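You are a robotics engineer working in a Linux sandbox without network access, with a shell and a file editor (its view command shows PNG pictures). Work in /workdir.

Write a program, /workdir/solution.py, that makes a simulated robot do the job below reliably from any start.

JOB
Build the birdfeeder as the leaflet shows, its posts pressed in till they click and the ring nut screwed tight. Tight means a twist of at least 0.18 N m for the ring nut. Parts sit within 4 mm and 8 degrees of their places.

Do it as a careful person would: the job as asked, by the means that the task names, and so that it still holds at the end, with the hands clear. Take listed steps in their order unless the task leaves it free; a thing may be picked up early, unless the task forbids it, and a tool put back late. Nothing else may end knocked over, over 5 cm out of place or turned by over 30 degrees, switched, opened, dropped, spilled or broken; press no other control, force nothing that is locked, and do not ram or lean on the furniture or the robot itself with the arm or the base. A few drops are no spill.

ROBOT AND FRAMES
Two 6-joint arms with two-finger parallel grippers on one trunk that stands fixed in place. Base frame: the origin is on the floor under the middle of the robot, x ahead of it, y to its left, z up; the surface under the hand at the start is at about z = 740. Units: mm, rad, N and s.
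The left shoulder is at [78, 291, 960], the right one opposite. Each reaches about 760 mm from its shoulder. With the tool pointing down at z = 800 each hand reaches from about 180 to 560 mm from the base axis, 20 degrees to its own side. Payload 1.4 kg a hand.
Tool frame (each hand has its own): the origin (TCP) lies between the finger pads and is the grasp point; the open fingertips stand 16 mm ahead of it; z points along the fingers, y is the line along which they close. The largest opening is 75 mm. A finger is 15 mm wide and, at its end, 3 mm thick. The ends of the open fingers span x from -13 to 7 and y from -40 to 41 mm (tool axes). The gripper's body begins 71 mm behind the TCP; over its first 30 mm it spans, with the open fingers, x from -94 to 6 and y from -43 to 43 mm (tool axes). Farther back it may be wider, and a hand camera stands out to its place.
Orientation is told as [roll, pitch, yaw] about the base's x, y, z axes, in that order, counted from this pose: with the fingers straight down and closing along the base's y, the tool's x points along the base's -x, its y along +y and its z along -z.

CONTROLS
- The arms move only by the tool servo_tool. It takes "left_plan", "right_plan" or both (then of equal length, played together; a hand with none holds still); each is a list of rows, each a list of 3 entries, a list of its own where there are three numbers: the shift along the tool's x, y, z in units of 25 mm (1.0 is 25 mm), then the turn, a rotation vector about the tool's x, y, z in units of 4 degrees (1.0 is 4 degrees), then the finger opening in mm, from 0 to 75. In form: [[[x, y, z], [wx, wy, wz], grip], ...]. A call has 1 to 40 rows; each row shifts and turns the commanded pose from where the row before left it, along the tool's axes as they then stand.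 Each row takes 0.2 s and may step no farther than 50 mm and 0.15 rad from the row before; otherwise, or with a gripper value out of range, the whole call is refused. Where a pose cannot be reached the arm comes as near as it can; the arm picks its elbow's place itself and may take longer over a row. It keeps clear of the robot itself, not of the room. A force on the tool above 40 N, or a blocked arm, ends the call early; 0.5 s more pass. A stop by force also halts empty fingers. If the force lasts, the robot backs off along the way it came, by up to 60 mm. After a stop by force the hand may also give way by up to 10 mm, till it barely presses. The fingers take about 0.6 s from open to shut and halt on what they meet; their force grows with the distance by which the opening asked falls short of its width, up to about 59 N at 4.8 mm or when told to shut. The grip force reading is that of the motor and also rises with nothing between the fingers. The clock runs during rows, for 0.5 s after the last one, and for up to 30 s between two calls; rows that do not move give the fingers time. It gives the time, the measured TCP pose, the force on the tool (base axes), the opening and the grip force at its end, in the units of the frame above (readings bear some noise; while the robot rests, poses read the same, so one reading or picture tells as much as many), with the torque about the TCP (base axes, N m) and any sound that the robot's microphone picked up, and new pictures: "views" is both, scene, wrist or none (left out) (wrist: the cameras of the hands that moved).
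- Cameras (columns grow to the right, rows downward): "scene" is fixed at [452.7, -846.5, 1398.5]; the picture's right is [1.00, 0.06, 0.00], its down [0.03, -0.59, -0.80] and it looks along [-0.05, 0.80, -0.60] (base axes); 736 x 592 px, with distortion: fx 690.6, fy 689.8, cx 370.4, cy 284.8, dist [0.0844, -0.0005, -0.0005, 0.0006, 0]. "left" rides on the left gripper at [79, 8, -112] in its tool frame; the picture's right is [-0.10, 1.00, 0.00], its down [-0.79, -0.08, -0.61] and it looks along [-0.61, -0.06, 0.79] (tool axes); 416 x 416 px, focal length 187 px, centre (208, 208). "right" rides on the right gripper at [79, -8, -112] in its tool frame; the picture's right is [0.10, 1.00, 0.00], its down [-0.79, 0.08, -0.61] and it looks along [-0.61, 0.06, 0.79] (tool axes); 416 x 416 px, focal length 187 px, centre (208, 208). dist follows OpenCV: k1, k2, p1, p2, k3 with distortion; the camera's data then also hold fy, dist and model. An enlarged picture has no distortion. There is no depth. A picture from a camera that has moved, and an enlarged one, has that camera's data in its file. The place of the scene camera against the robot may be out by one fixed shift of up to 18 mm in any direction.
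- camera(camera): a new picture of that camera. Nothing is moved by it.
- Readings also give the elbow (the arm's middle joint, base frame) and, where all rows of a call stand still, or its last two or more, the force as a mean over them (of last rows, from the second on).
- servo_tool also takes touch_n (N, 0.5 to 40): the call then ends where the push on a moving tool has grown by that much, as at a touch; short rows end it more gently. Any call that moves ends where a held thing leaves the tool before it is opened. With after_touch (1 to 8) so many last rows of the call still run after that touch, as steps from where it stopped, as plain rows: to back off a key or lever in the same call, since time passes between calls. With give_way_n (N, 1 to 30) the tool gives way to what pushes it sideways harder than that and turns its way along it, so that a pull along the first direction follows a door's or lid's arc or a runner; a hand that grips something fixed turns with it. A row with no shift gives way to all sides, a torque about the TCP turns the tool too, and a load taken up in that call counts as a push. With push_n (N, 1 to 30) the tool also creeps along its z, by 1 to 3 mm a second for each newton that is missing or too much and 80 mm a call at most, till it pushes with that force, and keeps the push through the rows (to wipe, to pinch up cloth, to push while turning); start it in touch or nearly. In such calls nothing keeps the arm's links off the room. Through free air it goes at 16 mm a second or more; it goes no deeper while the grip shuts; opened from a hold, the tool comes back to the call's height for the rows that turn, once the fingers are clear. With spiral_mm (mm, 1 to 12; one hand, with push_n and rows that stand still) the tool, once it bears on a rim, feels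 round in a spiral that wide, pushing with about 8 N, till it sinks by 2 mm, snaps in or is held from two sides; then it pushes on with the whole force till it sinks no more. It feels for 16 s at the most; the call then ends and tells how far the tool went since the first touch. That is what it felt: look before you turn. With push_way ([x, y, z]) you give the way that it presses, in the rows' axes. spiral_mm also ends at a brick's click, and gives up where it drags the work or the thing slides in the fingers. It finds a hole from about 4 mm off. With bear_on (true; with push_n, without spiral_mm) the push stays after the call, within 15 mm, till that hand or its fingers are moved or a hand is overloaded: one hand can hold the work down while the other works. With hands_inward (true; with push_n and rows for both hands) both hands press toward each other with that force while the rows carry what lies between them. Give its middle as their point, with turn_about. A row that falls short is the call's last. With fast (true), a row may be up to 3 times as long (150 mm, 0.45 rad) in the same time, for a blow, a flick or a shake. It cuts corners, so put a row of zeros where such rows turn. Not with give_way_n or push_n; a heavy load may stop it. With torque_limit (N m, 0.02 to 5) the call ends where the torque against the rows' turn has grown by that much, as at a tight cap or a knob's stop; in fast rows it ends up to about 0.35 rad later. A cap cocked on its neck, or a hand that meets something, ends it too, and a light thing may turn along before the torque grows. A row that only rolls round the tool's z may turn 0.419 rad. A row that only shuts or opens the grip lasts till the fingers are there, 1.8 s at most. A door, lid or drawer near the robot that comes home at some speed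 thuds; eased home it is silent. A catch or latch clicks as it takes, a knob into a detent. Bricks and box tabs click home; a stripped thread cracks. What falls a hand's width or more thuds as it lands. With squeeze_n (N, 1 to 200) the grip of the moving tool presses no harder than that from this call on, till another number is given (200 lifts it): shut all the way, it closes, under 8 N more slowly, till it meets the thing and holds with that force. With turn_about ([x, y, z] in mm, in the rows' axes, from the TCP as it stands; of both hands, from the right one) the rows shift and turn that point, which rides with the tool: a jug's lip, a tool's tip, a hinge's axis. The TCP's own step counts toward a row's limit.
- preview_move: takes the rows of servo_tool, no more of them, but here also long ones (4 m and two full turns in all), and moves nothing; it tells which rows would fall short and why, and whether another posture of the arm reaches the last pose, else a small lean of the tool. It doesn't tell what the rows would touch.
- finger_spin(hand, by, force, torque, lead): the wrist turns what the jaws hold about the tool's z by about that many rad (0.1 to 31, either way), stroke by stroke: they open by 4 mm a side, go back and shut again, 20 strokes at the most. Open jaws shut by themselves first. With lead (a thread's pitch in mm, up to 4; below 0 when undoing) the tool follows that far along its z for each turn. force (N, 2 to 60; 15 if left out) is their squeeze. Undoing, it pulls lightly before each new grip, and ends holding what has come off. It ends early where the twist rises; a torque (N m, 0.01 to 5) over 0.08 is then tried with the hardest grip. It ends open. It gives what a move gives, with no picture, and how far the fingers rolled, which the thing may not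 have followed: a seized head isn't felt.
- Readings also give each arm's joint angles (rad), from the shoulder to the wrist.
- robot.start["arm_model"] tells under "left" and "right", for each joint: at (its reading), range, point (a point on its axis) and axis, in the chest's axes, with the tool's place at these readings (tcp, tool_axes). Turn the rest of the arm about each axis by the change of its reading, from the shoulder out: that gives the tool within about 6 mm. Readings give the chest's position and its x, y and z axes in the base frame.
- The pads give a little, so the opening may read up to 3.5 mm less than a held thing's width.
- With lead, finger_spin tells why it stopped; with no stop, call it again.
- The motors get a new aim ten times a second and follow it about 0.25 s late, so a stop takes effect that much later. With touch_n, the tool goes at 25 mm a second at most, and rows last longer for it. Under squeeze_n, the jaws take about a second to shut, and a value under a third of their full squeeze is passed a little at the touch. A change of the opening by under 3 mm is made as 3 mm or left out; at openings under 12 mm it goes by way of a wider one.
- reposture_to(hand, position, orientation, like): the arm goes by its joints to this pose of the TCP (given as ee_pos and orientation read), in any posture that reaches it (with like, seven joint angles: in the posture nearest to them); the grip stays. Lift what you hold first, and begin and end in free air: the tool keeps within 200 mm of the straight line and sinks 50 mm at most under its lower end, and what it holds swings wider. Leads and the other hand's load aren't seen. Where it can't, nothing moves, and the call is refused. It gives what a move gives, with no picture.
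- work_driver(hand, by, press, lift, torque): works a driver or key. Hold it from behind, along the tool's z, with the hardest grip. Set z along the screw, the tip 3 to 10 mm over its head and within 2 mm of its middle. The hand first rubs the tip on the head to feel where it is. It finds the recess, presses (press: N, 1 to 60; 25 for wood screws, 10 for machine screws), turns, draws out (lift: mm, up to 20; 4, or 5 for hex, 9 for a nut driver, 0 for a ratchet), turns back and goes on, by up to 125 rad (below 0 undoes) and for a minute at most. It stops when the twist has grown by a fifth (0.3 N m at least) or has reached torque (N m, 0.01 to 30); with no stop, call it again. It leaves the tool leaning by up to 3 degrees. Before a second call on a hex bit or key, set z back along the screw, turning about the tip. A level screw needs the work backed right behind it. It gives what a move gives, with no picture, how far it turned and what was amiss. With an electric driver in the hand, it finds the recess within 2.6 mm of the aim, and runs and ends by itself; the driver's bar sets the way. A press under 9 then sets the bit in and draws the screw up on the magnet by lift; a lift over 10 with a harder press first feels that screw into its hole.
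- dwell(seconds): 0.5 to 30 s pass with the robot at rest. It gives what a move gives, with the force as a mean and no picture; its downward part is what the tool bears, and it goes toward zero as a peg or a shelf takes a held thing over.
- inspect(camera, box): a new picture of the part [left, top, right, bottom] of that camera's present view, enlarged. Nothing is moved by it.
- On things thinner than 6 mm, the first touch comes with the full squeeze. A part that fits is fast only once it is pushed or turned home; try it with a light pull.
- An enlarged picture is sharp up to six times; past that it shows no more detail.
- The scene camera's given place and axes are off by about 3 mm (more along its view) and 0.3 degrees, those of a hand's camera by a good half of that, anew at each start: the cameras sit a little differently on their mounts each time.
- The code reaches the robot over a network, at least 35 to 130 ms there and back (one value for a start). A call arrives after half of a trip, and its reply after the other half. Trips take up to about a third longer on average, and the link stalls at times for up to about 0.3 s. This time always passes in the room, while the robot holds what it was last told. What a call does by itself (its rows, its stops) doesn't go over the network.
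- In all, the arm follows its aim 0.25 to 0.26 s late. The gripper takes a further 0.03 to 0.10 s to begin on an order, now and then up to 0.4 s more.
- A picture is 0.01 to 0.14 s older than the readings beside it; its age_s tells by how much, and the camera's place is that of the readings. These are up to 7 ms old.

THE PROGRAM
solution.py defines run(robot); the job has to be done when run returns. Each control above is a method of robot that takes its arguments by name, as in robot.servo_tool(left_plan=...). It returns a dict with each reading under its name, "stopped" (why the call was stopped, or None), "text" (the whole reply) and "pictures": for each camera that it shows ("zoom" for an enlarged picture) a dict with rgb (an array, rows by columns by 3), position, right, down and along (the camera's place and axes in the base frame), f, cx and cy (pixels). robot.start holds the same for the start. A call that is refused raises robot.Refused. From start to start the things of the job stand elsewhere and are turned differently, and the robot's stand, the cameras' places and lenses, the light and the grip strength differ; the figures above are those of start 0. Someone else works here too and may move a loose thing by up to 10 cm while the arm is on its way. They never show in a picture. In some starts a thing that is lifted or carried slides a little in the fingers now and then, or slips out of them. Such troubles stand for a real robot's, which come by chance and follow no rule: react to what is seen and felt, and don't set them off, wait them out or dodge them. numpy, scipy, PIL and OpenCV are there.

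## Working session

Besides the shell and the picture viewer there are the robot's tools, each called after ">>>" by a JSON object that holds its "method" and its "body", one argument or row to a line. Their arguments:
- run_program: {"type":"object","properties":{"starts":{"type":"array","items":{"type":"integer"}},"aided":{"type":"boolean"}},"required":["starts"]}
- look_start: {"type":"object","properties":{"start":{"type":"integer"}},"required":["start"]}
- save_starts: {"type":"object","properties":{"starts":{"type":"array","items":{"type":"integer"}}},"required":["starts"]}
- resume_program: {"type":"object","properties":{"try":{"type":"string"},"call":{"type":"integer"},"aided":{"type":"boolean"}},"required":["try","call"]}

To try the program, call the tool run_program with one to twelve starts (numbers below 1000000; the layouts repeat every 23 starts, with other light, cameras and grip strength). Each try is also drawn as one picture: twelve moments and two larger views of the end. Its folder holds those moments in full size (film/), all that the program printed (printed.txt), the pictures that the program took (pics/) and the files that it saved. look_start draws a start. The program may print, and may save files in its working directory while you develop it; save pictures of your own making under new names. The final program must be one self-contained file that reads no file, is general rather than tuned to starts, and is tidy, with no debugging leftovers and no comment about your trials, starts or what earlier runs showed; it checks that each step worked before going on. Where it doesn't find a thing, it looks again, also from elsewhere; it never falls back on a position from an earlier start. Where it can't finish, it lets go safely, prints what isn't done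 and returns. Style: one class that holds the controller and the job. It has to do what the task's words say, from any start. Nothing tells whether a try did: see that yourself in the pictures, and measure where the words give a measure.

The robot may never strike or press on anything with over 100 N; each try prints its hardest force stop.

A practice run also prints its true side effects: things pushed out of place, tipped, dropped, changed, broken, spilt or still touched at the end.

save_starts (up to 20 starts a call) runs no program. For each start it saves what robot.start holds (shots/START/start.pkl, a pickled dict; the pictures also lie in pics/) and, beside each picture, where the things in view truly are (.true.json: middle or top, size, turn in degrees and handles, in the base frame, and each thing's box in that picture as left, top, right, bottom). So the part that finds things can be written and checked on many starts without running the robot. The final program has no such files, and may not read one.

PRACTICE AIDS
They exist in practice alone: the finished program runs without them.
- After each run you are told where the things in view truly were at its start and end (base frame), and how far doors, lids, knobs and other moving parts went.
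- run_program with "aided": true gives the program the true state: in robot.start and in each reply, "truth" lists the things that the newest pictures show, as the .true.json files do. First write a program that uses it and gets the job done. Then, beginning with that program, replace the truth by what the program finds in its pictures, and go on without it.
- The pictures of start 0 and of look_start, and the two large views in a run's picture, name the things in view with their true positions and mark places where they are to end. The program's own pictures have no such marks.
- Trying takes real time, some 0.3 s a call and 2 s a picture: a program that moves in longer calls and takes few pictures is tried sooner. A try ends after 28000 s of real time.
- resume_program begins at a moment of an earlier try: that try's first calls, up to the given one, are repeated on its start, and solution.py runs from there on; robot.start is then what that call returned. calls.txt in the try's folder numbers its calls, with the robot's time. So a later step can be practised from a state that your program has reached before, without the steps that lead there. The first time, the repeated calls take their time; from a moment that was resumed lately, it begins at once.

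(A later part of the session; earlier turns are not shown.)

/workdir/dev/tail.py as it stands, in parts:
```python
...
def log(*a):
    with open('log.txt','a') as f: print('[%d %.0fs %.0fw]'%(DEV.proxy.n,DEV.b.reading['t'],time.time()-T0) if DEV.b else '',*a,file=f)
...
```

>>> {"method": "run_program", "body": {
  "starts": [0,1,2,3,4,5,6,7,8,9,10,11]
}}

```text
start 0: the program ran to its end; ended at 1957 s after 1287 calls; force stops 0; side effects: none; picture: runs/049_start0/film.png
truly, at the start (base frame, mm): birdfeeder base middle [435.0, 100.0, 851.0], turned -90.0 degrees; seed cone middle [310.0, 356.0, 761.0], turned 91.0 degrees; amber pane middle [468.0, -137.0, 798.0], turned -91.0 degrees; bird perch middle [251.0, -178.0, 761.0], turned -146.0 degrees; amber pane middle [467.0, -261.0, 798.0], turned -91.0 degrees; bird perch middle [589.0, 35.0, 761.0], turned -104.0 degrees; amber pane middle [416.0, -137.0, 798.0], turned -91.0 degrees; bird perch middle [252.0, 0.0, 761.0], turned -43.0 degrees; amber pane middle [415.0, -261.0, 798.0], turned -91.0 degrees; bird perch middle [654.0, -365.0, 761.0], turned -112.0 degrees; jelly cup middle [609.0, 178.0, 753.0], turned 144.0 degrees; jelly cup middle [259.0, 202.0, 753.0], turned -123.0 degrees; top frame middle [291.0, 491.0, 746.0], turned -169.0 degrees; birdfeeder roof middle [606.0, 424.0, 773.0], turned -77.0 degrees; roof washer middle [252.0, 98.0, 742.0], turned 177.0 degrees; corner post middle [526.0, -95.0, 812.0], turned -91.0 degrees
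truly, at the end (base frame, mm): birdfeeder base middle [454.0, 91.0, 851.0], turned -92.0 degrees; seed cone middle [454.0, 91.0, 769.0], turned 88.0 degrees; bird perch middle [450.0, -16.0, 769.0], turned 178.0 degrees; bird perch middle [561.0, 86.0, 769.0], turned 88.0 degrees; amber pane middle [452.0, 46.0, 818.0], turned 178.0 degrees; bird perch middle [348.0, 95.0, 769.0], turned -92.0 degrees; jelly cup middle [379.0, 172.0, 761.0], turned 127.0 degrees; jelly cup middle [372.0, 16.0, 761.0], turned 7.0 degrees; birdfeeder roof middle [454.0, 90.0, 913.0], turned -92.0 degrees; roof washer middle [454.0, 90.0, 948.0], turned -60.0 degrees; corner post middle [407.0, 48.0, 816.0], turned -2.0 degrees; corner post middle [497.0, 44.0, 816.0], turned -2.0 degrees; ring nut middle [455.0, 91.0, 973.0], turned -27.0 degrees; parts holder middle [420.0, -199.0, 749.0], turned -91.0 degrees
Setback: the washer does not slide home.
Not done: a nut could not be seen in its place.

start 1: the program ran to its end; ended at 3413 s after 2030 calls; force stops 0; side effects: none; picture: runs/049_start1/film.png
truly, at the start (base frame, mm): birdfeeder base middle [513.0, 71.0, 851.0], turned -102.0 degrees; seed cone middle [531.0, 294.0, 761.0], turned -78.0 degrees; amber pane middle [523.0, -183.0, 798.0], turned -90.0 degrees; bird perch middle [415.0, -94.0, 761.0], turned -174.0 degrees; amber pane middle [523.0, -307.0, 798.0], turned -90.0 degrees; bird perch middle [513.0, -497.0, 761.0], turned 49.0 degrees; amber pane middle [471.0, -183.0, 798.0], turned -90.0 degrees; bird perch middle [651.0, -195.0, 761.0], turned 116.0 degrees; amber pane middle [471.0, -307.0, 798.0], turned -90.0 degrees; bird perch middle [315.0, -86.0, 761.0], turned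 -103.0 degrees; jelly cup middle [318.0, 60.0, 753.0], turned 82.0 degrees; jelly cup middle [390.0, 266.0, 753.0], turned 48.0 degrees; top frame middle [362.0, 489.0, 746.0], turned -22.0 degrees; birdfeeder roof middle [603.0, 452.0, 773.0], turned 88.0 degrees; roof washer middle [329.0, 297.0, 742.0], turned 50.0 degrees; corner post middle [580.0, -140.0, 812.0], turned -90.0 degrees
truly, at the end (base frame, mm): birdfeeder base middle [514.0, 70.0, 851.0], turned -102.0 degrees; amber pane middle [524.0, 114.0, 818.0], turned -12.0 degrees; bird perch middle [619.0, 47.0, 769.0], turned -102.0 degrees; amber pane middle [470.0, 79.0, 818.0], turned 78.0 degrees; bird perch middle [409.0, 93.0, 769.0], turned -102.0 degrees; bird perch middle [536.0, 175.0, 769.0], turned -12.0 degrees; jelly cup middle [420.0, 9.0, 761.0], turned 171.0 degrees; jelly cup middle [454.0, 165.0, 761.0], turned 33.0 degrees; birdfeeder roof middle [514.0, 69.0, 913.0], turned 78.0 degrees; roof washer middle [514.0, 70.0, 949.0], turned -7.0 degrees; corner post middle [567.0, 104.0, 816.0], turned -103.0 degrees; corner post middle [460.0, 36.0, 816.0], turned -13.0 degrees; corner post middle [479.0, 124.0, 816.0], turned -102.0 degrees; ring nut middle [519.0, 64.0, 978.0], turned 167.0 degrees; parts holder middle [475.0, -245.0, 749.0], turned -90.0 degrees
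Setback: the nut did not stay in its place.
Setback: the nut is not on the rod.
Setback: the nut is not on the rod.
Setback: the nut is not on the rod.
Setback: the nut is not on the rod.
Setback: the nut is not on the rod.
Setback: the nut is not on the rod.
Setback: the nut is not on the rod.
Not done: a nut could not be seen in its place; the ring nut is not screwed tight.

start 2: the program ran to its end; ended at 2242 s after 1252 calls; force stops 0; side effects: none; picture: runs/049_start2/film.png
truly, at the start (base frame, mm): birdfeeder base middle [464.0, 138.0, 851.0], turned 79.0 degrees; seed cone middle [528.0, 373.0, 761.0], turned -154.0 degrees; amber pane middle [473.0, -83.0, 798.0], turned -90.0 degrees; bird perch middle [262.0, -297.0, 761.0], turned 49.0 degrees; amber pane middle [473.0, -207.0, 798.0], turned -90.0 degrees; bird perch middle [665.0, -298.0, 761.0], turned 84.0 degrees; amber pane middle [421.0, -83.0, 798.0], turned -90.0 degrees; bird perch middle [261.0, -111.0, 761.0], turned -34.0 degrees; amber pane middle [421.0, -207.0, 798.0], turned -90.0 degrees; bird perch middle [268.0, 27.0, 761.0], turned 42.0 degrees; jelly cup middle [233.0, 116.0, 753.0], turned 2.0 degrees; jelly cup middle [408.0, 349.0, 753.0], turned -97.0 degrees; top frame middle [293.0, 463.0, 746.0], turned 171.0 degrees; birdfeeder roof middle [526.0, 541.0, 773.0], turned -102.0 degrees; roof washer middle [263.0, 173.0, 742.0], turned -168.0 degrees; corner post middle [530.0, -40.0, 812.0], turned -90.0 degrees
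truly, at the end (base frame, mm): birdfeeder base middle [466.0, 138.0, 851.0], turned 76.0 degrees; amber pane middle [422.0, 149.0, 818.0], turned -103.0 degrees; bird perch middle [441.0, 34.0, 769.0], turned -13.0 degrees; amber pane middle [456.0, 94.0, 818.0], turned 167.0 degrees; bird perch middle [362.0, 163.0, 769.0], turned -104.0 degrees; amber pane middle [477.0, 182.0, 818.0], turned -14.0 degrees; bird perch middle [490.0, 242.0, 769.0], turned -14.0 degrees; amber pane middle [509.0, 128.0, 818.0], turned -104.0 degrees; bird perch middle [570.0, 114.0, 769.0], turned 76.0 degrees; jelly cup middle [525.0, 43.0, 761.0], turned -105.0 degrees; jelly cup middle [562.0, 197.0, 761.0], turned 39.0 degrees; top frame middle [465.0, 139.0, 880.0], turned 167.0 degrees; birdfeeder roof middle [465.0, 139.0, 913.0], turned 167.0 degrees; roof washer middle [466.0, 137.0, 948.0], turned -62.0 degrees; corner post middle [520.0, 171.0, 816.0], turned 166.0 degrees; corner post middle [433.0, 192.0, 816.0], turned -103.0 degrees
Setback: the frame cannot be seen in the hand.
Setback: there is no free way for the left hand.
Setback: the frame cannot be seen in the hand.
Setback: the frame cannot be seen in the hand.
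The birdfeeder is built.

start 3: the program ran to its end; ended at 1710 s after 1071 calls; force stops 0; side effects: none; picture: runs/049_start3/film.png
truly, at the start (base frame, mm): birdfeeder base middle [440.0, 4.0, 851.0], turned 178.0 degrees; seed cone middle [614.0, 95.0, 761.0], turned -104.0 degrees; amber pane middle [473.0, -233.0, 798.0], turned -90.0 degrees; bird perch middle [627.0, -221.0, 761.0], turned 79.0 degrees; amber pane middle [473.0, -357.0, 798.0], turned -90.0 degrees; bird perch middle [617.0, -455.0, 761.0], turned 180.0 degrees; amber pane middle [421.0, -233.0, 798.0], turned -90.0 degrees; bird perch middle [442.0, -510.0, 761.0], turned 17.0 degrees; amber pane middle [421.0, -357.0, 798.0], turned -90.0 degrees; bird perch middle [275.0, -488.0, 761.0], turned 140.0 degrees; jelly cup middle [609.0, -74.0, 753.0], turned 143.0 degrees; jelly cup middle [298.0, 194.0, 753.0], turned 105.0 degrees; top frame middle [311.0, 375.0, 746.0], turned 95.0 degrees; birdfeeder roof middle [607.0, 387.0, 773.0], turned 65.0 degrees; roof washer middle [372.0, 216.0, 742.0], turned 47.0 degrees; corner post middle [530.0, -190.0, 812.0], turned -90.0 degrees
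truly, at the end (base frame, mm): birdfeeder base middle [439.0, 4.0, 851.0], turned 178.0 degrees; seed cone middle [439.0, 3.0, 769.0], turned -102.0 degrees; amber pane middle [394.0, 5.0, 818.0], turned -92.0 degrees; bird perch middle [332.0, 7.0, 769.0], turned 88.0 degrees; bird perch middle [443.0, 111.0, 769.0], turned 178.0 degrees; bird perch middle [546.0, 0.0, 769.0], turned 88.0 degrees; amber pane middle [441.0, 49.0, 818.0], turned -2.0 degrees; bird perch middle [436.0, -103.0, 769.0], turned 178.0 degrees; jelly cup middle [362.0, 86.0, 761.0], turned 67.0 degrees; jelly cup middle [521.0, 80.0, 761.0], turned -52.0 degrees; birdfeeder roof middle [440.0, 3.0, 913.0], turned -3.0 degrees; roof washer middle [440.0, 4.0, 949.0], turned 89.0 degrees; corner post middle [393.0, -40.0, 816.0], turned -91.0 degrees; corner post middle [486.0, 48.0, 816.0], turned -92.0 degrees; corner post middle [396.0, 50.0, 816.0], turned -92.0 degrees; ring nut middle [655.0, 151.0, 747.0], turned -28.0 degrees
Setback: the roof does not slide home.
Setback: the nut did not stay in its place.
Setback: the nut cannot be brought to its place.
Setback: the nut cannot be brought to its place.
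Setback: the nut cannot be brought to its place.
Setback: the nut cannot be brought to its place.
Setback: the nut cannot be brought to its place.
Setback: the nut cannot be brought to its place.
Not done: 1 of the parts "nut" not put in; the ring nut is not screwed tight.

start 4: the program ran to its end; ended at 2853 s after 1766 calls; force stops 0; side effects: none; picture: runs/049_start4/film.png
truly, at the start (base frame, mm): birdfeeder base middle [453.0, 140.0, 851.0], turned -83.0 degrees; seed cone middle [556.0, 351.0, 761.0], turned -43.0 degrees; amber pane middle [423.0, -83.0, 798.0], turned -90.0 degrees; bird perch middle [211.0, -45.0, 761.0], turned -50.0 degrees; amber pane middle [423.0, -207.0, 798.0], turned -90.0 degrees; bird perch middle [207.0, -196.0, 761.0], turned 93.0 degrees; amber pane middle [371.0, -83.0, 798.0], turned -90.0 degrees; bird perch middle [259.0, 170.0, 761.0], turned -116.0 degrees; amber pane middle [371.0, -207.0, 798.0], turned -90.0 degrees; bird perch middle [335.0, -326.0, 761.0], turned -20.0 degrees; jelly cup middle [187.0, 223.0, 753.0], turned -131.0 degrees; jelly cup middle [233.0, 65.0, 753.0], turned -65.0 degrees; top frame middle [332.0, 550.0, 746.0], turned -47.0 degrees; birdfeeder roof middle [571.0, 544.0, 773.0], turned -156.0 degrees; roof washer middle [358.0, 324.0, 742.0], turned 63.0 degrees; corner post middle [480.0, -40.0, 812.0], turned -90.0 degrees
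truly, at the end (base frame, mm): birdfeeder base middle [569.0, 94.0, 851.0], turned -97.0 degrees; bird perch middle [583.0, 201.0, 769.0], turned -7.0 degrees; amber pane middle [525.0, 99.0, 818.0], turned -97.0 degrees; bird perch middle [464.0, 107.0, 770.0], turned 83.0 degrees; bird perch middle [676.0, 80.0, 770.0], turned -97.0 degrees; amber pane middle [564.0, 49.0, 818.0], turned 173.0 degrees; bird perch middle [556.0, -12.0, 769.0], turned -7.0 degrees; jelly cup middle [500.0, 184.0, 761.0], turned -95.0 degrees; jelly cup middle [481.0, 25.0, 761.0], turned -132.0 degrees; birdfeeder roof middle [569.0, 95.0, 913.0], turned 173.0 degrees; roof washer middle [569.0, 93.0, 948.0], turned 84.0 degrees; corner post middle [530.0, 145.0, 816.0], turned 173.0 degrees; corner post middle [519.0, 55.0, 816.0], turned -97.0 degrees; corner post middle [608.0, 44.0, 816.0], turned -7.0 degrees; ring nut middle [569.0, 95.0, 973.0], turned 106.0 degrees; parts holder middle [374.0, -149.0, 749.0], turned -91.0 degrees
Setback: there is no free way for the left hand.
Setback: the roof cannot be made out.
Setback: the nut is not on the rod.
Setback: the nut is not on the rod.
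Setback: the nut is not on the rod.
Setback: the nut is not on the rod.
Setback: the nut is not on the rod.
Not done: the ring nut is not screwed tight.

start 5: the program ran to its end; ended at 1414 s after 965 calls; force stops 0; side effects: birds washer is still touched; picture: runs/049_start5/film.png
truly, at the start (base frame, mm): birdfeeder base middle [430.0, 62.0, 851.0], turned 95.0 degrees; seed cone middle [621.0, 207.0, 761.0], turned -121.0 degrees; amber pane middle [480.0, -178.0, 798.0], turned -91.0 degrees; bird perch middle [607.0, 53.0, 761.0], turned 102.0 degrees; amber pane middle [478.0, -302.0, 798.0], turned -91.0 degrees; bird perch middle [629.0, -185.0, 761.0], turned -95.0 degrees; amber pane middle [428.0, -178.0, 798.0], turned -91.0 degrees; bird perch middle [331.0, -108.0, 761.0], turned 28.0 degrees; amber pane middle [426.0, -302.0, 798.0], turned -91.0 degrees; bird perch middle [398.0, -402.0, 761.0], turned -5.0 degrees; jelly cup middle [643.0, -36.0, 753.0], turned -176.0 degrees; jelly cup middle [463.0, 251.0, 753.0], turned 58.0 degrees; top frame middle [395.0, 468.0, 746.0], turned -90.0 degrees; birdfeeder roof middle [685.0, 387.0, 773.0], turned 56.0 degrees; roof washer middle [269.0, 102.0, 742.0], turned 79.0 degrees; corner post middle [538.0, -136.0, 812.0], turned -91.0 degrees
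truly, at the end (base frame, mm): birdfeeder base middle [431.0, 63.0, 851.0], turned 94.0 degrees; bird perch middle [422.0, 170.0, 769.0], turned -176.0 degrees; bird perch middle [324.0, 56.0, 769.0], turned -86.0 degrees; bird perch middle [537.0, 72.0, 769.0], turned -85.0 degrees; amber pane middle [434.0, 18.0, 818.0], turned -176.0 degrees; bird perch middle [438.0, -44.0, 769.0], turned 4.0 degrees; jelly cup middle [514.0, -10.0, 761.0], turned 178.0 degrees; birdfeeder roof middle [430.0, 63.0, 913.0], turned 4.0 degrees; roof washer middle [251.0, 438.0, 1014.0], turned 148.0 degrees; corner post middle [389.0, 15.0, 816.0], turned -86.0 degrees; corner post middle [479.0, 22.0, 816.0], turned 4.0 degrees; ring nut middle [281.0, 280.0, 747.0], turned 143.0 degrees; parts holder middle [431.0, -240.0, 749.0], turned -91.0 degrees
Setback: the feeder is not where it had been.
Setback: the feeder is not where it had been.
Setback: the feeder is not where it had been.
Setback: the feeder is not where it had been.
Setback: the washer was not where it had been.
Setback: the feeder is not where it had been.
Setback: the left arm was stopped on its way.
Setback: the feeder is not where it had been.
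Setback: the feeder is not where it had been.
Setback: the feeder is not where it had been.
Setback: the feeder is not where it had been.
Not done: 1 of the parts "washer" not put in; 1 of the parts "nut" not put in; the ring nut is not screwed tight.

start 6: the program ran to its end; ended at 1276 s after 1023 calls; force stops 0; side effects: birds washer is still touched; picture: runs/049_start6/film.png
truly, at the start (base frame, mm): birdfeeder base middle [479.0, -10.0, 851.0], turned 91.0 degrees; seed cone middle [426.0, 209.0, 761.0], turned -15.0 degrees; amber pane middle [473.0, -233.0, 798.0], turned -90.0 degrees; bird perch middle [630.0, -496.0, 761.0], turned 118.0 degrees; amber pane middle [473.0, -357.0, 798.0], turned -90.0 degrees; bird perch middle [264.0, -448.0, 761.0], turned -13.0 degrees; amber pane middle [421.0, -233.0, 798.0], turned -90.0 degrees; bird perch middle [658.0, -347.0, 761.0], turned -81.0 degrees; amber pane middle [421.0, -357.0, 798.0], turned -90.0 degrees; bird perch middle [492.0, -507.0, 761.0], turned -121.0 degrees; jelly cup middle [554.0, 166.0, 753.0], turned -107.0 degrees; jelly cup middle [244.0, 68.0, 753.0], turned -40.0 degrees; top frame middle [333.0, 448.0, 746.0], turned -90.0 degrees; birdfeeder roof middle [589.0, 342.0, 773.0], turned -164.0 degrees; roof washer middle [330.0, 144.0, 742.0], turned -100.0 degrees; corner post middle [530.0, -190.0, 812.0], turned -90.0 degrees
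truly, at the end (base frame, mm): birdfeeder base middle [480.0, -10.0, 851.0], turned 90.0 degrees; amber pane middle [435.0, -9.0, 818.0], turned -90.0 degrees; bird perch middle [480.0, 98.0, 769.0], turned -180.0 degrees; amber pane middle [480.0, -54.0, 818.0], turned 0.0 degrees; bird perch middle [481.0, -116.0, 769.0], turned 0.0 degrees; bird perch middle [373.0, -10.0, 769.0], turned 91.0 degrees; amber pane middle [479.0, 36.0, 818.0], turned 0.0 degrees; bird perch middle [588.0, -8.0, 769.0], turned -90.0 degrees; jelly cup middle [559.0, -88.0, 761.0], turned -27.0 degrees; top frame middle [481.0, -10.0, 880.0], turned 90.0 degrees; birdfeeder roof middle [480.0, -10.0, 919.0], turned -176.0 degrees; roof washer middle [248.0, 437.0, 1015.0], turned -121.0 degrees; corner post middle [435.0, -55.0, 816.0], turned -89.0 degrees; corner post middle [525.0, -54.0, 816.0], turned 0.0 degrees; corner post middle [525.0, 36.0, 816.0], turned -90.0 degrees; corner post middle [435.0, 35.0, 816.0], turned -89.0 degrees
Setback: the washer does not slide home.
Setback: the left hand met something.
Setback: the left arm was stopped on its way.
Setback: the left hand met something.
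Setback: the left arm was stopped on its way.
Setback: the left arm was stopped on its way.
Setback: the left arm was stopped on its way.
Not done: 1 of the parts "washer" not put in; 1 of the parts "nut" not put in; the ring nut is not screwed tight.

start 7: the program ran to its end; ended at 3309 s after 1902 calls; force stops 0; side effects: none; picture: runs/049_start7/film.png
truly, at the start (base frame, mm): birdfeeder base middle [350.0, 23.0, 851.0], turned -91.0 degrees; seed cone middle [559.0, 175.0, 761.0], turned -175.0 degrees; amber pane middle [453.0, -221.0, 798.0], turned -88.0 degrees; bird perch middle [619.0, -354.0, 761.0], turned -72.0 degrees; amber pane middle [458.0, -345.0, 798.0], turned -88.0 degrees; bird perch middle [352.0, -356.0, 765.0], turned -88.0 degrees; amber pane middle [401.0, -222.0, 798.0], turned -88.0 degrees; bird perch middle [280.0, -174.0, 761.0], turned 56.0 degrees; amber pane middle [406.0, -346.0, 798.0], turned -88.0 degrees; bird perch middle [242.0, -327.0, 761.0], turned -81.0 degrees; jelly cup middle [569.0, -94.0, 753.0], turned 18.0 degrees; jelly cup middle [354.0, 199.0, 753.0], turned -95.0 degrees; top frame middle [308.0, 368.0, 746.0], turned 133.0 degrees; birdfeeder roof middle [618.0, 351.0, 773.0], turned 99.0 degrees; roof washer middle [494.0, 221.0, 742.0], turned 118.0 degrees; corner post middle [509.0, -176.0, 812.0], turned -88.0 degrees
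truly, at the end (base frame, mm): birdfeeder base middle [351.0, 25.0, 851.0], turned -91.0 degrees; bird perch middle [244.0, 28.0, 769.0], turned 89.0 degrees; amber pane middle [306.0, 27.0, 818.0], turned 89.0 degrees; bird perch middle [459.0, 23.0, 769.0], turned 89.0 degrees; jelly cup middle [272.0, -52.0, 761.0], turned 22.0 degrees; jelly cup middle [273.0, 107.0, 761.0], turned -98.0 degrees; birdfeeder roof middle [351.0, 26.0, 913.0], turned -1.0 degrees; roof washer middle [351.0, 26.0, 949.0], turned 146.0 degrees; corner post middle [306.0, -19.0, 816.0], turned -91.0 degrees; ring nut middle [358.0, 35.0, 977.0], turned 102.0 degrees; parts holder middle [407.0, -284.0, 749.0], turned -88.0 degrees
Setback: the frame was not where it had been.
Setback: the nut is not on the rod.
Setback: the nut is not on the rod.
Setback: the nut is not on the rod.
Setback: the nut is not on the rod.
Setback: the nut is not on the rod.
Setback: the nut is not on the rod.
Setback: the nut is not on the rod.
Not done: a nut could not be seen in its place; the ring nut is not screwed tight.

start 8: the program ran to its end; ended at 1666 s after 1128 calls; force stops 0; side effects: none; picture: runs/049_start8/film.png
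truly, at the start (base frame, mm): birdfeeder base middle [450.0, 31.0, 851.0], turned -98.0 degrees; seed cone middle [521.0, 257.0, 761.0], turned 84.0 degrees; amber pane middle [515.0, -195.0, 798.0], turned -92.0 degrees; bird perch middle [273.0, -85.0, 761.0], turned 61.0 degrees; amber pane middle [510.0, -319.0, 798.0], turned -92.0 degrees; bird perch middle [278.0, -211.0, 761.0], turned 86.0 degrees; amber pane middle [463.0, -193.0, 798.0], turned -92.0 degrees; bird perch middle [263.0, 55.0, 761.0], turned 66.0 degrees; amber pane middle [458.0, -317.0, 798.0], turned -92.0 degrees; bird perch middle [329.0, -374.0, 761.0], turned 101.0 degrees; jelly cup middle [271.0, 173.0, 753.0], turned 8.0 degrees; jelly cup middle [358.0, 204.0, 753.0], turned -118.0 degrees; top frame middle [304.0, 397.0, 746.0], turned -9.0 degrees; birdfeeder roof middle [505.0, 429.0, 773.0], turned -154.0 degrees; roof washer middle [384.0, 271.0, 742.0], turned 107.0 degrees; corner post middle [574.0, -154.0, 812.0], turned -92.0 degrees
truly, at the end (base frame, mm): birdfeeder base middle [444.0, 39.0, 851.0], turned -100.0 degrees; bird perch middle [462.0, 145.0, 769.0], turned 170.0 degrees; bird perch middle [550.0, 22.0, 769.0], turned 80.0 degrees; amber pane middle [451.0, 84.0, 818.0], turned 170.0 degrees; bird perch middle [339.0, 58.0, 769.0], turned -100.0 degrees; jelly cup middle [353.0, -26.0, 761.0], turned 146.0 degrees; jelly cup middle [379.0, 131.0, 761.0], turned -84.0 degrees; top frame middle [445.0, 40.0, 880.0], turned 81.0 degrees; birdfeeder roof middle [444.0, 40.0, 913.0], turned 171.0 degrees; roof washer middle [445.0, 40.0, 948.0], turned -84.0 degrees; corner post middle [496.0, 76.0, 816.0], turned 171.0 degrees; corner post middle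 [408.0, 91.0, 816.0], turned -99.0 degrees; ring nut middle [444.0, 39.0, 973.0], turned -89.0 degrees; parts holder middle [465.0, -255.0, 749.0], turned -92.0 degrees
Setback: the left hand met something.
Setback: the base was not where it had been.
Setback: the washer does not slide home.
Setback: the left hand met something.
Setback: the left hand is held back.
The birdfeeder is built.

start 9: the program ran to its end; ended at 1969 s after 1229 calls; force stops 0; side effects: none; picture: runs/049_start9/film.png
truly, at the start (base frame, mm): birdfeeder base middle [418.0, -60.0, 851.0], turned 175.0 degrees; seed cone middle [404.0, 134.0, 761.0], turned 75.0 degrees; amber pane middle [473.0, -283.0, 798.0], turned -90.0 degrees; bird perch middle [431.0, -509.0, 761.0], turned 41.0 degrees; amber pane middle [473.0, -407.0, 798.0], turned -90.0 degrees; bird perch middle [737.0, -428.0, 761.0], turned 159.0 degrees; amber pane middle [421.0, -283.0, 798.0], turned -90.0 degrees; bird perch middle [247.0, -154.0, 761.0], turned -87.0 degrees; amber pane middle [421.0, -407.0, 798.0], turned -90.0 degrees; bird perch middle [249.0, -311.0, 761.0], turned 57.0 degrees; jelly cup middle [286.0, 180.0, 753.0], turned -159.0 degrees; jelly cup middle [577.0, 127.0, 753.0], turned -162.0 degrees; top frame middle [334.0, 298.0, 746.0], turned -12.0 degrees; birdfeeder roof middle [548.0, 335.0, 773.0], turned -142.0 degrees; roof washer middle [226.0, 76.0, 742.0], turned 91.0 degrees; corner post middle [530.0, -240.0, 812.0], turned -90.0 degrees
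truly, at the end (base frame, mm): birdfeeder base middle [417.0, -58.0, 851.0], turned 174.0 degrees; amber pane middle [373.0, -54.0, 818.0], turned -96.0 degrees; bird perch middle [428.0, 48.0, 769.0], turned -6.0 degrees; amber pane middle [412.0, -103.0, 818.0], turned -6.0 degrees; bird perch middle [310.0, -47.0, 769.0], turned -96.0 degrees; bird perch middle [524.0, -69.0, 769.0], turned -96.0 degrees; amber pane middle [422.0, -13.0, 818.0], turned -6.0 degrees; bird perch middle [405.0, -164.0, 769.0], turned -6.0 degrees; jelly cup middle [503.0, 12.0, 761.0], turned -156.0 degrees; jelly cup middle [346.0, 29.0, 761.0], turned -169.0 degrees; birdfeeder roof middle [416.0, -59.0, 913.0], turned 174.0 degrees; roof washer middle [417.0, -59.0, 948.0], turned 43.0 degrees; corner post middle [457.0, -108.0, 816.0], turned -7.0 degrees; corner post middle [466.0, -18.0, 816.0], turned -96.0 degrees; corner post middle [377.0, -9.0, 816.0], turned -96.0 degrees; corner post middle [367.0, -98.0, 816.0], turned -96.0 degrees
Setback: the cup does not slide home.
Setback: the roof does not slide home.
Setback: there is no free way for the right hand.
The birdfeeder is built.

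start 10: the program ran to its end; ended at 1812 s after 1113 calls; force stops 0; side effects: none; picture: runs/049_start10/film.png
truly, at the start (base frame, mm): birdfeeder base middle [364.0, 47.0, 851.0], turned -92.0 degrees; seed cone middle [273.0, 245.0, 761.0], turned -45.0 degrees; amber pane middle [473.0, -183.0, 798.0], turned -90.0 degrees; bird perch middle [213.0, -82.0, 761.0], turned -97.0 degrees; amber pane middle [473.0, -307.0, 798.0], turned -90.0 degrees; bird perch middle [650.0, -405.0, 761.0], turned 39.0 degrees; amber pane middle [421.0, -183.0, 798.0], turned -90.0 degrees; bird perch middle [258.0, -316.0, 761.0], turned 80.0 degrees; amber pane middle [421.0, -307.0, 798.0], turned -90.0 degrees; bird perch middle [443.0, -466.0, 746.0], turned -177.0 degrees; jelly cup middle [608.0, 107.0, 753.0], turned 29.0 degrees; jelly cup middle [595.0, -9.0, 753.0], turned 57.0 degrees; top frame middle [420.0, 509.0, 746.0], turned 126.0 degrees; birdfeeder roof middle [634.0, 456.0, 773.0], turned -72.0 degrees; roof washer middle [519.0, 160.0, 742.0], turned 99.0 degrees; corner post middle [530.0, -140.0, 812.0], turned -90.0 degrees
truly, at the end (base frame, mm): birdfeeder base middle [363.0, 52.0, 851.0], turned -93.0 degrees; seed cone middle [363.0, 52.0, 769.0], turned -78.0 degrees; amber pane middle [365.0, 97.0, 818.0], turned -3.0 degrees; bird perch middle [369.0, 159.0, 769.0], turned -3.0 degrees; amber pane middle [318.0, 54.0, 818.0], turned 87.0 degrees; bird perch middle [357.0, -55.0, 769.0], turned -3.0 degrees; bird perch middle [470.0, 46.0, 769.0], turned 87.0 degrees; bird perch middle [257.0, 57.0, 769.0], turned 87.0 degrees; jelly cup middle [290.0, 136.0, 761.0], turned -63.0 degrees; jelly cup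 middle [281.0, -22.0, 761.0], turned 55.0 degrees; top frame middle [363.0, 52.0, 880.0], turned 87.0 degrees; birdfeeder roof middle [363.0, 52.0, 913.0], turned -93.0 degrees; roof washer middle [363.0, 51.0, 948.0], turned 94.0 degrees; corner post middle [411.0, 94.0, 816.0], turned 177.0 degrees; corner post middle [316.0, 9.0, 816.0], turned -93.0 degrees; corner post middle [321.0, 99.0, 816.0], turned -3.0 degrees
Setback: the perch did not come up with the hand.
Setback: the nut did not come up with the hand.
Not done: a nut could not be seen in its place.

start 11: the program ran to its end; ended at 1646 s after 1121 calls; force stops 0; side effects: none; picture: runs/049_start11/film.png
truly, at the start (base frame, mm): birdfeeder base middle [415.0, 9.0, 851.0], turned -89.0 degrees; seed cone middle [369.0, 177.0, 761.0], turned -167.0 degrees; amber pane middle [428.0, -225.0, 798.0], turned -89.0 degrees; bird perch middle [263.0, -76.0, 761.0], turned 101.0 degrees; amber pane middle [430.0, -349.0, 798.0], turned -89.0 degrees; bird perch middle [544.0, -250.0, 761.0], turned 92.0 degrees; amber pane middle [376.0, -226.0, 798.0], turned -89.0 degrees; bird perch middle [415.0, -504.0, 761.0], turned -79.0 degrees; amber pane middle [378.0, -350.0, 798.0], turned -89.0 degrees; bird perch middle [221.0, -413.0, 761.0], turned 36.0 degrees; jelly cup middle [281.0, 177.0, 753.0], turned 175.0 degrees; jelly cup middle [590.0, 200.0, 753.0], turned 13.0 degrees; top frame middle [298.0, 367.0, 746.0], turned -61.0 degrees; birdfeeder roof middle [533.0, 365.0, 773.0], turned -109.0 degrees; roof washer middle [221.0, 159.0, 742.0], turned -169.0 degrees; corner post middle [484.0, -181.0, 812.0], turned -89.0 degrees
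truly, at the end (base frame, mm): birdfeeder base middle [423.0, 11.0, 851.0], turned -89.0 degrees; amber pane middle [379.0, 10.0, 818.0], turned -89.0 degrees; bird perch middle [531.0, 12.0, 770.0], turned 91.0 degrees; bird perch middle [422.0, 118.0, 769.0], turned 1.0 degrees; amber pane middle [423.0, 55.0, 818.0], turned 1.0 degrees; bird perch middle [317.0, 9.0, 770.0], turned 91.0 degrees; jelly cup middle [347.0, -70.0, 761.0], turned 122.0 degrees; jelly cup middle [344.0, 88.0, 761.0], turned -32.0 degrees; top frame middle [424.0, 11.0, 880.0], turned 1.0 degrees; birdfeeder roof middle [424.0, 11.0, 913.0], turned -179.0 degrees; roof washer middle [423.0, 11.0, 949.0], turned 25.0 degrees; corner post middle [468.0, 57.0, 816.0], turned -89.0 degrees; corner post middle [379.0, -35.0, 816.0], turned -89.0 degrees; corner post middle [378.0, 55.0, 816.0], turned 1.0 degrees; ring nut middle [624.0, 18.0, 748.0], turned 3.0 degrees; parts holder middle [381.0, -288.0, 749.0], turned -89.0 degrees
Setback: the nut is not on the rod.
Setback: the nut is not on the rod.
Setback: the nut cannot be brought to its place.
Setback: the nut cannot be brought to its place.
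Setback: the nut cannot be brought to its place.
Setback: the nut cannot be brought to its place.
Setback: the nut cannot be brought to its place.
Setback: the nut cannot be brought to its place.
Setback: the nut cannot be brought to its place.
Not done: 1 of the parts "nut" not put in; the ring nut is not screwed tight.
```

```bash
cd /workdir && cat > top.sh <<'EOF'
#!/bin/bash
# top.sh RUN KIND [n]: log from the first install of KIND
awk "/install $2/{f=1} f" runs/$1/log.txt | grep -v "measure_load $\|-> None\|CHECKPOINT\|line_up $\|offset\|watch  $\|take $\|plan  *$\|grasp $\|lower $\|enter $\|seated $\|redirect" | sed -E 's/ lag.*//; s/ [0-9]+s [0-9]*w\]/]/; s/ +/ /g; s/\[ /[/g; s/ \]/]/g; s/([0-9]\.[0-9])[0-9]/\1/g' | cut -c1-${4:-150} | head -${3:-60}
EOF
chmod +x top.sh; ./top.sh 049_start7 nut 50
```

```text
[843] install nut
[843] search ['base', 'rack', 'nut'] 
[843] plan nut
[843] no plan
[843] plan nut
[843] no plan
[843] plan left v13.3 [259.8 191.0] -65/12/0 -> [-218.2 17.2] -65/17/1 rel 0.0 grip [-0.6 11.1 28.5]
[843] plan right v-0.9 [259.8 191.0] 94/35/0 -> [-209.2 -92.0] 64/30/-3 rel 0.0 grip [2.7 10.6 23.2]
[846] fit measure nut q0.7 73 [1.7 -0.3 -1.5 -0.9 1.4 -0.2]
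[849] fit measure nut q0.7 73 [0.0 -0.2 -1.0 1.2 -0.6 0.6]
[851] fit measure nut q0.7 75 [0.0 -1.2 -1.2 0.4 0.3 -0.0]
[855] held 28.6 [-0.5 0. -0.6 0. -0. 0.]
[857] set_down 
[859] glide<reach [-5.7 -2.9 17.0] rot [0.8 0.6 0.6] F [0.1, -0.6, 1.2]
[860] step<set_down [-0.2 0.2 5.8] rot [-0.0 -0.3 0.0] F [-0.6, -0.3, 1.8]
[861] step<set_down [0.9 -0.7 0.2] rot [0.1 0.2 -0.1] F [-2.8, 1.2, 4.7]
[861] let_go 
[864] install nut
[864] search ['base', 'rack', 'nut'] 
[864] plan nut
[864] plan left v7.8 [373.3 244.4] -49/45/0 -> [0. 0.] -151/-57/0 rel 0.0 grip [-0.1 10.7 10.3]
[866] fit measure nut q0.6 68 [1.8 1.9 -0.7 0.8 0.2 4.7]
[869] fit measure nut q0.6 68 [1.3 0.6 -1.3 1.0 -0.4 4.7]
[873] held 16.7 [0.0 0. 0.0 0. -0. -0.]
[877] fit fit_feeder capped q0.9 141 [0. 0.6 -1.2 0.0 -0.0 0.1]
[879] fit fit_feeder capped q0.8 149 [-2.3 1.8 1.2 -0.1 0.0 0.7]
[879] eye [126.3 -231.6 16.8] 87/73/0
[880] fit fit_feeder capped q0.8 99 [0.0 -0.0 0.3 0.0 -0. 0.0]
[881] fit fit_feeder capped q0.8 100 [0.0 0.0 -0.1 0.0 0. -0.]
[881] seen None [-5.4 3.1 19.2] rot [0.2 -0.7 0.2] F [-0.4, 0.8, 0.1]
[882] step<line_up [1.5 -0.6 15.2] rot [0.3 -0.4 -0.3] F [-0.9, 5.1, -0.5]
[883] fit fit_feeder capped q0.8 78 [-0.7 -0.5 -5.2 -0.1 0.1 0.0]
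[884] fit fit_feeder capped q0.7 93 [-0.0 0.0 -0.3 0. 0. -0.]
[884] seen None [-0.3 0.6 20.7] rot [1.1 -1.1 -1.5] F [-0.9, 5.1, -0.5]
[885] step<enter [2.7 -1.0 7.3] rot [0.1 -0.1 -0.5] F [-0.2, 0.3, 0.9]
[886] fit fit_feeder capped q0.9 58 [0.8 1.2 -1.1 0.0 -0. 0.0]
[887] fit fit_feeder capped q0.8 97 [-0.1 -0.0 -0.0 0. 0.0 -0.]
[887] seen None [1.8 -0.7 8.4] rot [-0.5 0.3 0.3] F [-0.2, 0.3, 0.9]
[888] step<enter [2.2 -1.8 5.5] rot [-0.4 0.4 0.4] F [0.5, 0.0, 1.3]
[889] fit fit_feeder capped q0.8 56 [0.5 0.1 -0.2 0.0 -0.0 0.0]
[890] fit fit_feeder capped q0.8 96 [-0.0 -0.0 -0.2 0. 0.0 -0.]
[890] seen None [0.5 -1.3 5.6] rot [-0.4 0.4 0.2] F [0.5, 0.0, 1.3]
[891] step<enter [2.7 -1.3 6.3] rot [-0.6 0.4 0.2] F [0.7, 1.2, 0.8]
[892] fit fit_feeder capped q0.9 56 [0.5 0.9 -0.0 0.0 -0.0 0.0]
[893] fit fit_feeder capped q0.7 94 [-0.0 -0.0 -0.3 0.0 0.0 -0.]
[893] seen None [1.5 -0.7 6.7] rot [-0.4 0.7 0.2] F [0.7, 1.2, 0.8]
[894] step<enter [2.2 -1.0 5.1] rot [0.1 0.2 -0.1] F [-0.2, 0.0, 0.9]
[895] fit fit_feeder capped q0.9 57 [-0.0 -0.2 -0.0 0.0 -0.0 0.0]
[896] fit fit_feeder capped q0.8 95 [0.0 -0.1 -0.3 -0. 0.0 -0.]
[896] seen None [0.0 -0.0 5.7] rot [0.1 0.3 -0.1] F [-0.2, 0.0, 0.9]
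```

```bash
cd /workdir && for k in 0 1 2 3 4 7 8 9 10 11; do echo "== $k"; ./top.sh 049_start$k nut 400 | grep -B7 -A1 "let_go" | grep "seen\|glide<enter\|glide<reach\|let_go\|reply" | grep -v "fit " | cut -c1-100 | tail -n +1 | head -12; done 2>&1 | cut -c1-95 | awk '/==/{print;next} /let_go/{print;next} /glide|seen/{print}' | head -70; cat mm.py; ls runs/049_start7/pics | tail -3
```

```text
== 0
[897] glide<reach [4.6 -3.7 50.0] rot [-1.1 -1.2 -96.] F [0.6, 0.4, -3.3]
[899] glide<reach [-3.2 2.4 17.3] rot [0.3 0.6 -0.4] F [-0.8, -0.5, 1.1]
[901] let_go 
[937] seen None [-0.2 -1.1 7.6] rot [0.1 0.2 -0.4] F [-0.2, -0.9, 0.6]
[940] seen None [0.2 -0.0 6.8] rot [0.0 0.2 -0.] F [-1.4, -0.1, 0.6]
[941] glide<enter [0.1 1.3 -1.1] rot [0.0 0.2 0.1] F [-0.7, 0.2, 1.0]
[942] glide<reach [-0.0 1.2 -1.1] rot [0.1 0.2 0.1] F [-2.8, -1.7, 0.0]
[942] let_go base
== 1
[771] glide<reach [3.0 1.6 12.3] rot [-0.7 0.0 0.2] F [-1.2, -0.3, 1.0]
[773] let_go 
[823] seen None [1.8 -0.6 7.7] rot [-0.1 -0.0 0.1] F [0.4, -0.1, 0.6]
[826] seen None [1.0 -0.9 6.7] rot [0.4 0.4 0.3] F [0.7, 0.5, 0.5]
[827] glide<enter [2.7 -1.7 0.5] rot [0.1 0.2 0.1] F [-0.5, 0.1, 0.3]
[828] glide<reach [2.9 -0.7 -1.0] rot [-0.6 0.0 -0.4] F [-8.1, 0.3, 1.9]
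[828] let_go base
[853] glide<reach [4.0 1.0 12.1] rot [-0.5 0.1 -0.4] F [0.0, -0.5, 1.5]
[855] let_go 
[899] seen None [0.6 -0.5 8.0] rot [-0.1 0.3 -0.3] F [0.3, 0.6, -0.2]
[900] glide<enter [3.7 -1.8 4.] rot [-1.3 -0.1 -0.8] F [1.5, 1.0, 3.6]
[903] seen None [-0.3 -0.0 8.6] rot [-0.4 0.0 0.1] F [-1.1, 0.6, 0.7]
== 2
[1116] seen None [0.9 -0.8 16.3] rot [0.7 -0.7 0.1] F [-2.0, 4.1, 0.0]
[1119] seen None [0.4 -0.0 8.4] rot [0.7 0.2 0.0] F [1.0, 1.1, 0.7]
[1120] glide<enter [1.5 1.1 -0.4] rot [0.6 -0.2 0.1] F [-0.6, -0.4, 2.7]
[1121] glide<reach [1.1 0.5 -0.0] rot [0.8 -0.0 0.3] F [-3.0, 5.2, 0.9]
[1121] let_go base
== 3
[1032] seen None [1.2 -0.2 14.6] rot [0.2 0.0 -0.2] F [-0.9, 1.8, 0.7]
[1035] seen None [0.3 -0.6 7.7] rot [-0.9 -0.0 0.4] F [-0.6, 2.6, -0.3]
[1036] glide<enter [0.6 -1.3 -1.4] rot [-1.0 -0.1 0.4] F [-1.0, 0.1, -0.1]
[1037] glide<reach [-1.4 3.5 0.3] rot [-0.7 -0.1 -0.1] F [-0.9, 4.7, -1.6]
[1037] let_go base
== 4
[885] glide<reach [-1.4 -2.2 11.9] rot [0.1 0.5 -0.4] F [0.2, -0.9, 1.6]
[887] let_go 
[910] seen None [-0.0 -0.4 13.3] rot [-0.7 -0.3 0.4] F [2.1, -2.1, 0.0]
[913] seen None [0.3 0.0 7.9] rot [-0.7 -0.2 0.2] F [0.1, -1.9, 0.8]
[914] glide<enter [-1.0 2.7 0.8] rot [-0.3 -0.5 0.2] F [0.5, -1.7, 2.3]
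[915] glide<reach [-0.5 1.8 0.6] rot [0.1 -0.9 -0.4] F [-0.1, 4.0, 0.2]
[915] let_go base
== 7
[859] glide<reach [-5.7 -2.9 17.0] rot [0.8 0.6 0.6] F [0.1, -0.6, 1.2]
[861] let_go 
[893] seen None [1.5 -0.7 6.7] rot [-0.4 0.7 0.2] F [0.7, 1.2, 0.8]
[896] seen None [0.0 -0.0 5.7] rot [0.1 0.3 -0.1] F [-0.2, 0.0, 0.9]
[897] glide<enter [1.8 -0.7 0.9] rot [0.0 -0.1 -0.3] F [-0.2, 0.8, 0.1]
[898] glide<reach [0.9 0.3 -2.2] rot [0.0 0.2 0.0] F [-2.5, 3.2, 0.9]
[898] let_go base
== 8
[974] seen None [-0.5 -0.6 5.3] rot [-0.0 -0.0 0.2] F [2.3, -2.2, 0.7]
[977] seen None [-0.0 0.6 7.8] rot [0.1 -0.1 0.5] F [0.4, -0.5, 0.1]
[978] glide<enter [-0.1 1.1 -0.0] rot [0.1 -0.1 0.5] F [0.0, 0.2, 0.8]
[979] glide<reach [-2.9 -3.1 0.3] rot [0.0 -0.1 0.7] F [5.6, 1.2, 1.5]
[979] let_go base
== 9
[1043] glide<reach [6.6 1.5 14.2] rot [-0.1 0.5 -0.2] F [-0.5, 0.0, 2.3]
[1045] let_go 
[1076] seen None [-1.7 1.6 8.6] rot [0.0 -0.3 0.0] F [-0.2, -0.9, 0.3]
[1079] seen None [-0.6 -0.0 7.4] rot [-0.2 -0.0 0.0] F [0.1, -0.3, 2.0]
[1080] glide<enter [-1.7 0.9 0.6] rot [-0.2 -0.5 0.0] F [1.3, 1.6, -0.1]
[1081] glide<reach [-0.4 0.6 -1.7] rot [-0.7 -0.7 0.3] F [0.1, -5.4, 0.5]
[1081] let_go base
== 10
[797] glide<reach [1.1 0.4 15.0] rot [-0.4 -0.0 -0.3] F [0.1, -0.4, 1.2]
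[799] let_go 
[822] seen None [0.5 -0.4 15.6] rot [-0.3 0. 0.9] F [3.3, 0.6, 0.0]
[825] seen None [0.1 0.6 9.3] rot [-0.0 0.0 0.0] F [-4.6, -0.5, -0.9]
[826] glide<enter [0.8 1.8 0.7] rot [0.1 -0.1 -0.0] F [-0.5, 0.1, 1.8]
import cv2,numpy as np,glob,sys
fs=[f for p in sys.argv[1:] for f in sorted(glob.glob('runs/'+p))][:12]; s=560 if len(fs)<5 else 440 if len(fs)<7 else 360; c=2 if len(fs)in(2,4) else 3 if len(fs)<7 else 4
ims=[cv2.resize(cv2.imread(f),(s,s),interpolation=cv2.INTER_CUBIC) for f in fs]
for im,f in zip(ims,fs): cv2.putText(im,f.split('/')[-1][:-4],(3,12),0,0.42,(0,255,0))
c=min(c,len(ims)); ims+=[ims[0]*0]*(-len(ims)%c); cv2.imwrite('pics/a.png',np.vstack([np.hstack(ims[i:i+c]) for i in range(0,len(ims),c)])); print(len(fs),'ok')
996_right.png
998_right.json
998_right.png
```

```bash
cd /workdir && ls runs/049_start7/pics | grep png | awk -F_ '$1>=893 && $1<=906' | tr '\n' ' '; python3 mm.py '049_start7/pics/89[56]_zoom.png' '049_start7/pics/90[23]_zoom.png' '049_start3/pics/103[45]_zoom.png' '049_start3/pics/104[12]_zoom.png' '049_start1/pics/82[56]_zoom.png' '049_start1/pics/83[23]_zoom.png'
```

```text
893_zoom.png 899_zoom.png 903_zoom.png 906_zoom.png 3 ok
```

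View /workdir/pics/a.png

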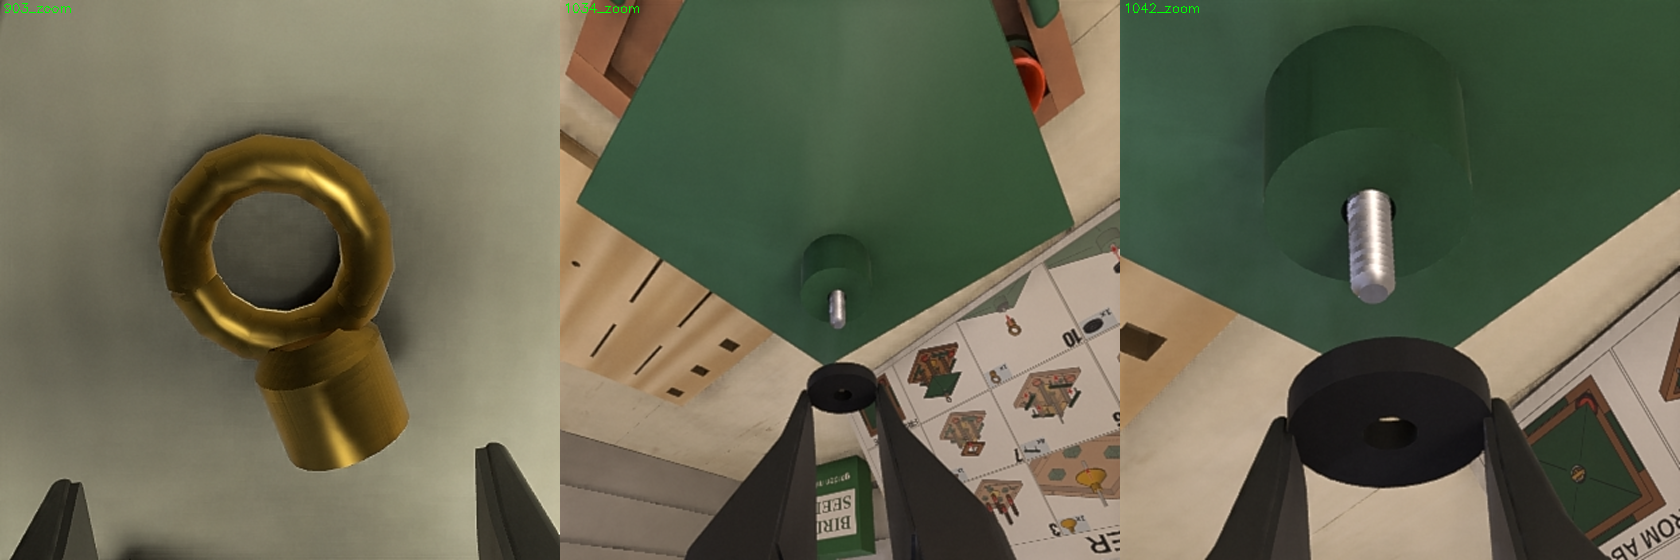

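```bash
cd /workdir && python3 mm.py '049_start7/v/089[56]*jpg' '049_start7/v/090[23]*jpg' '049_start3/v/103[45]*jpg' '049_start3/v/104[12]*jpg' '049_start1/v/082[56]*jpg' '049_start1/v/083[23]*jpg'
```

```text
12 ok
```

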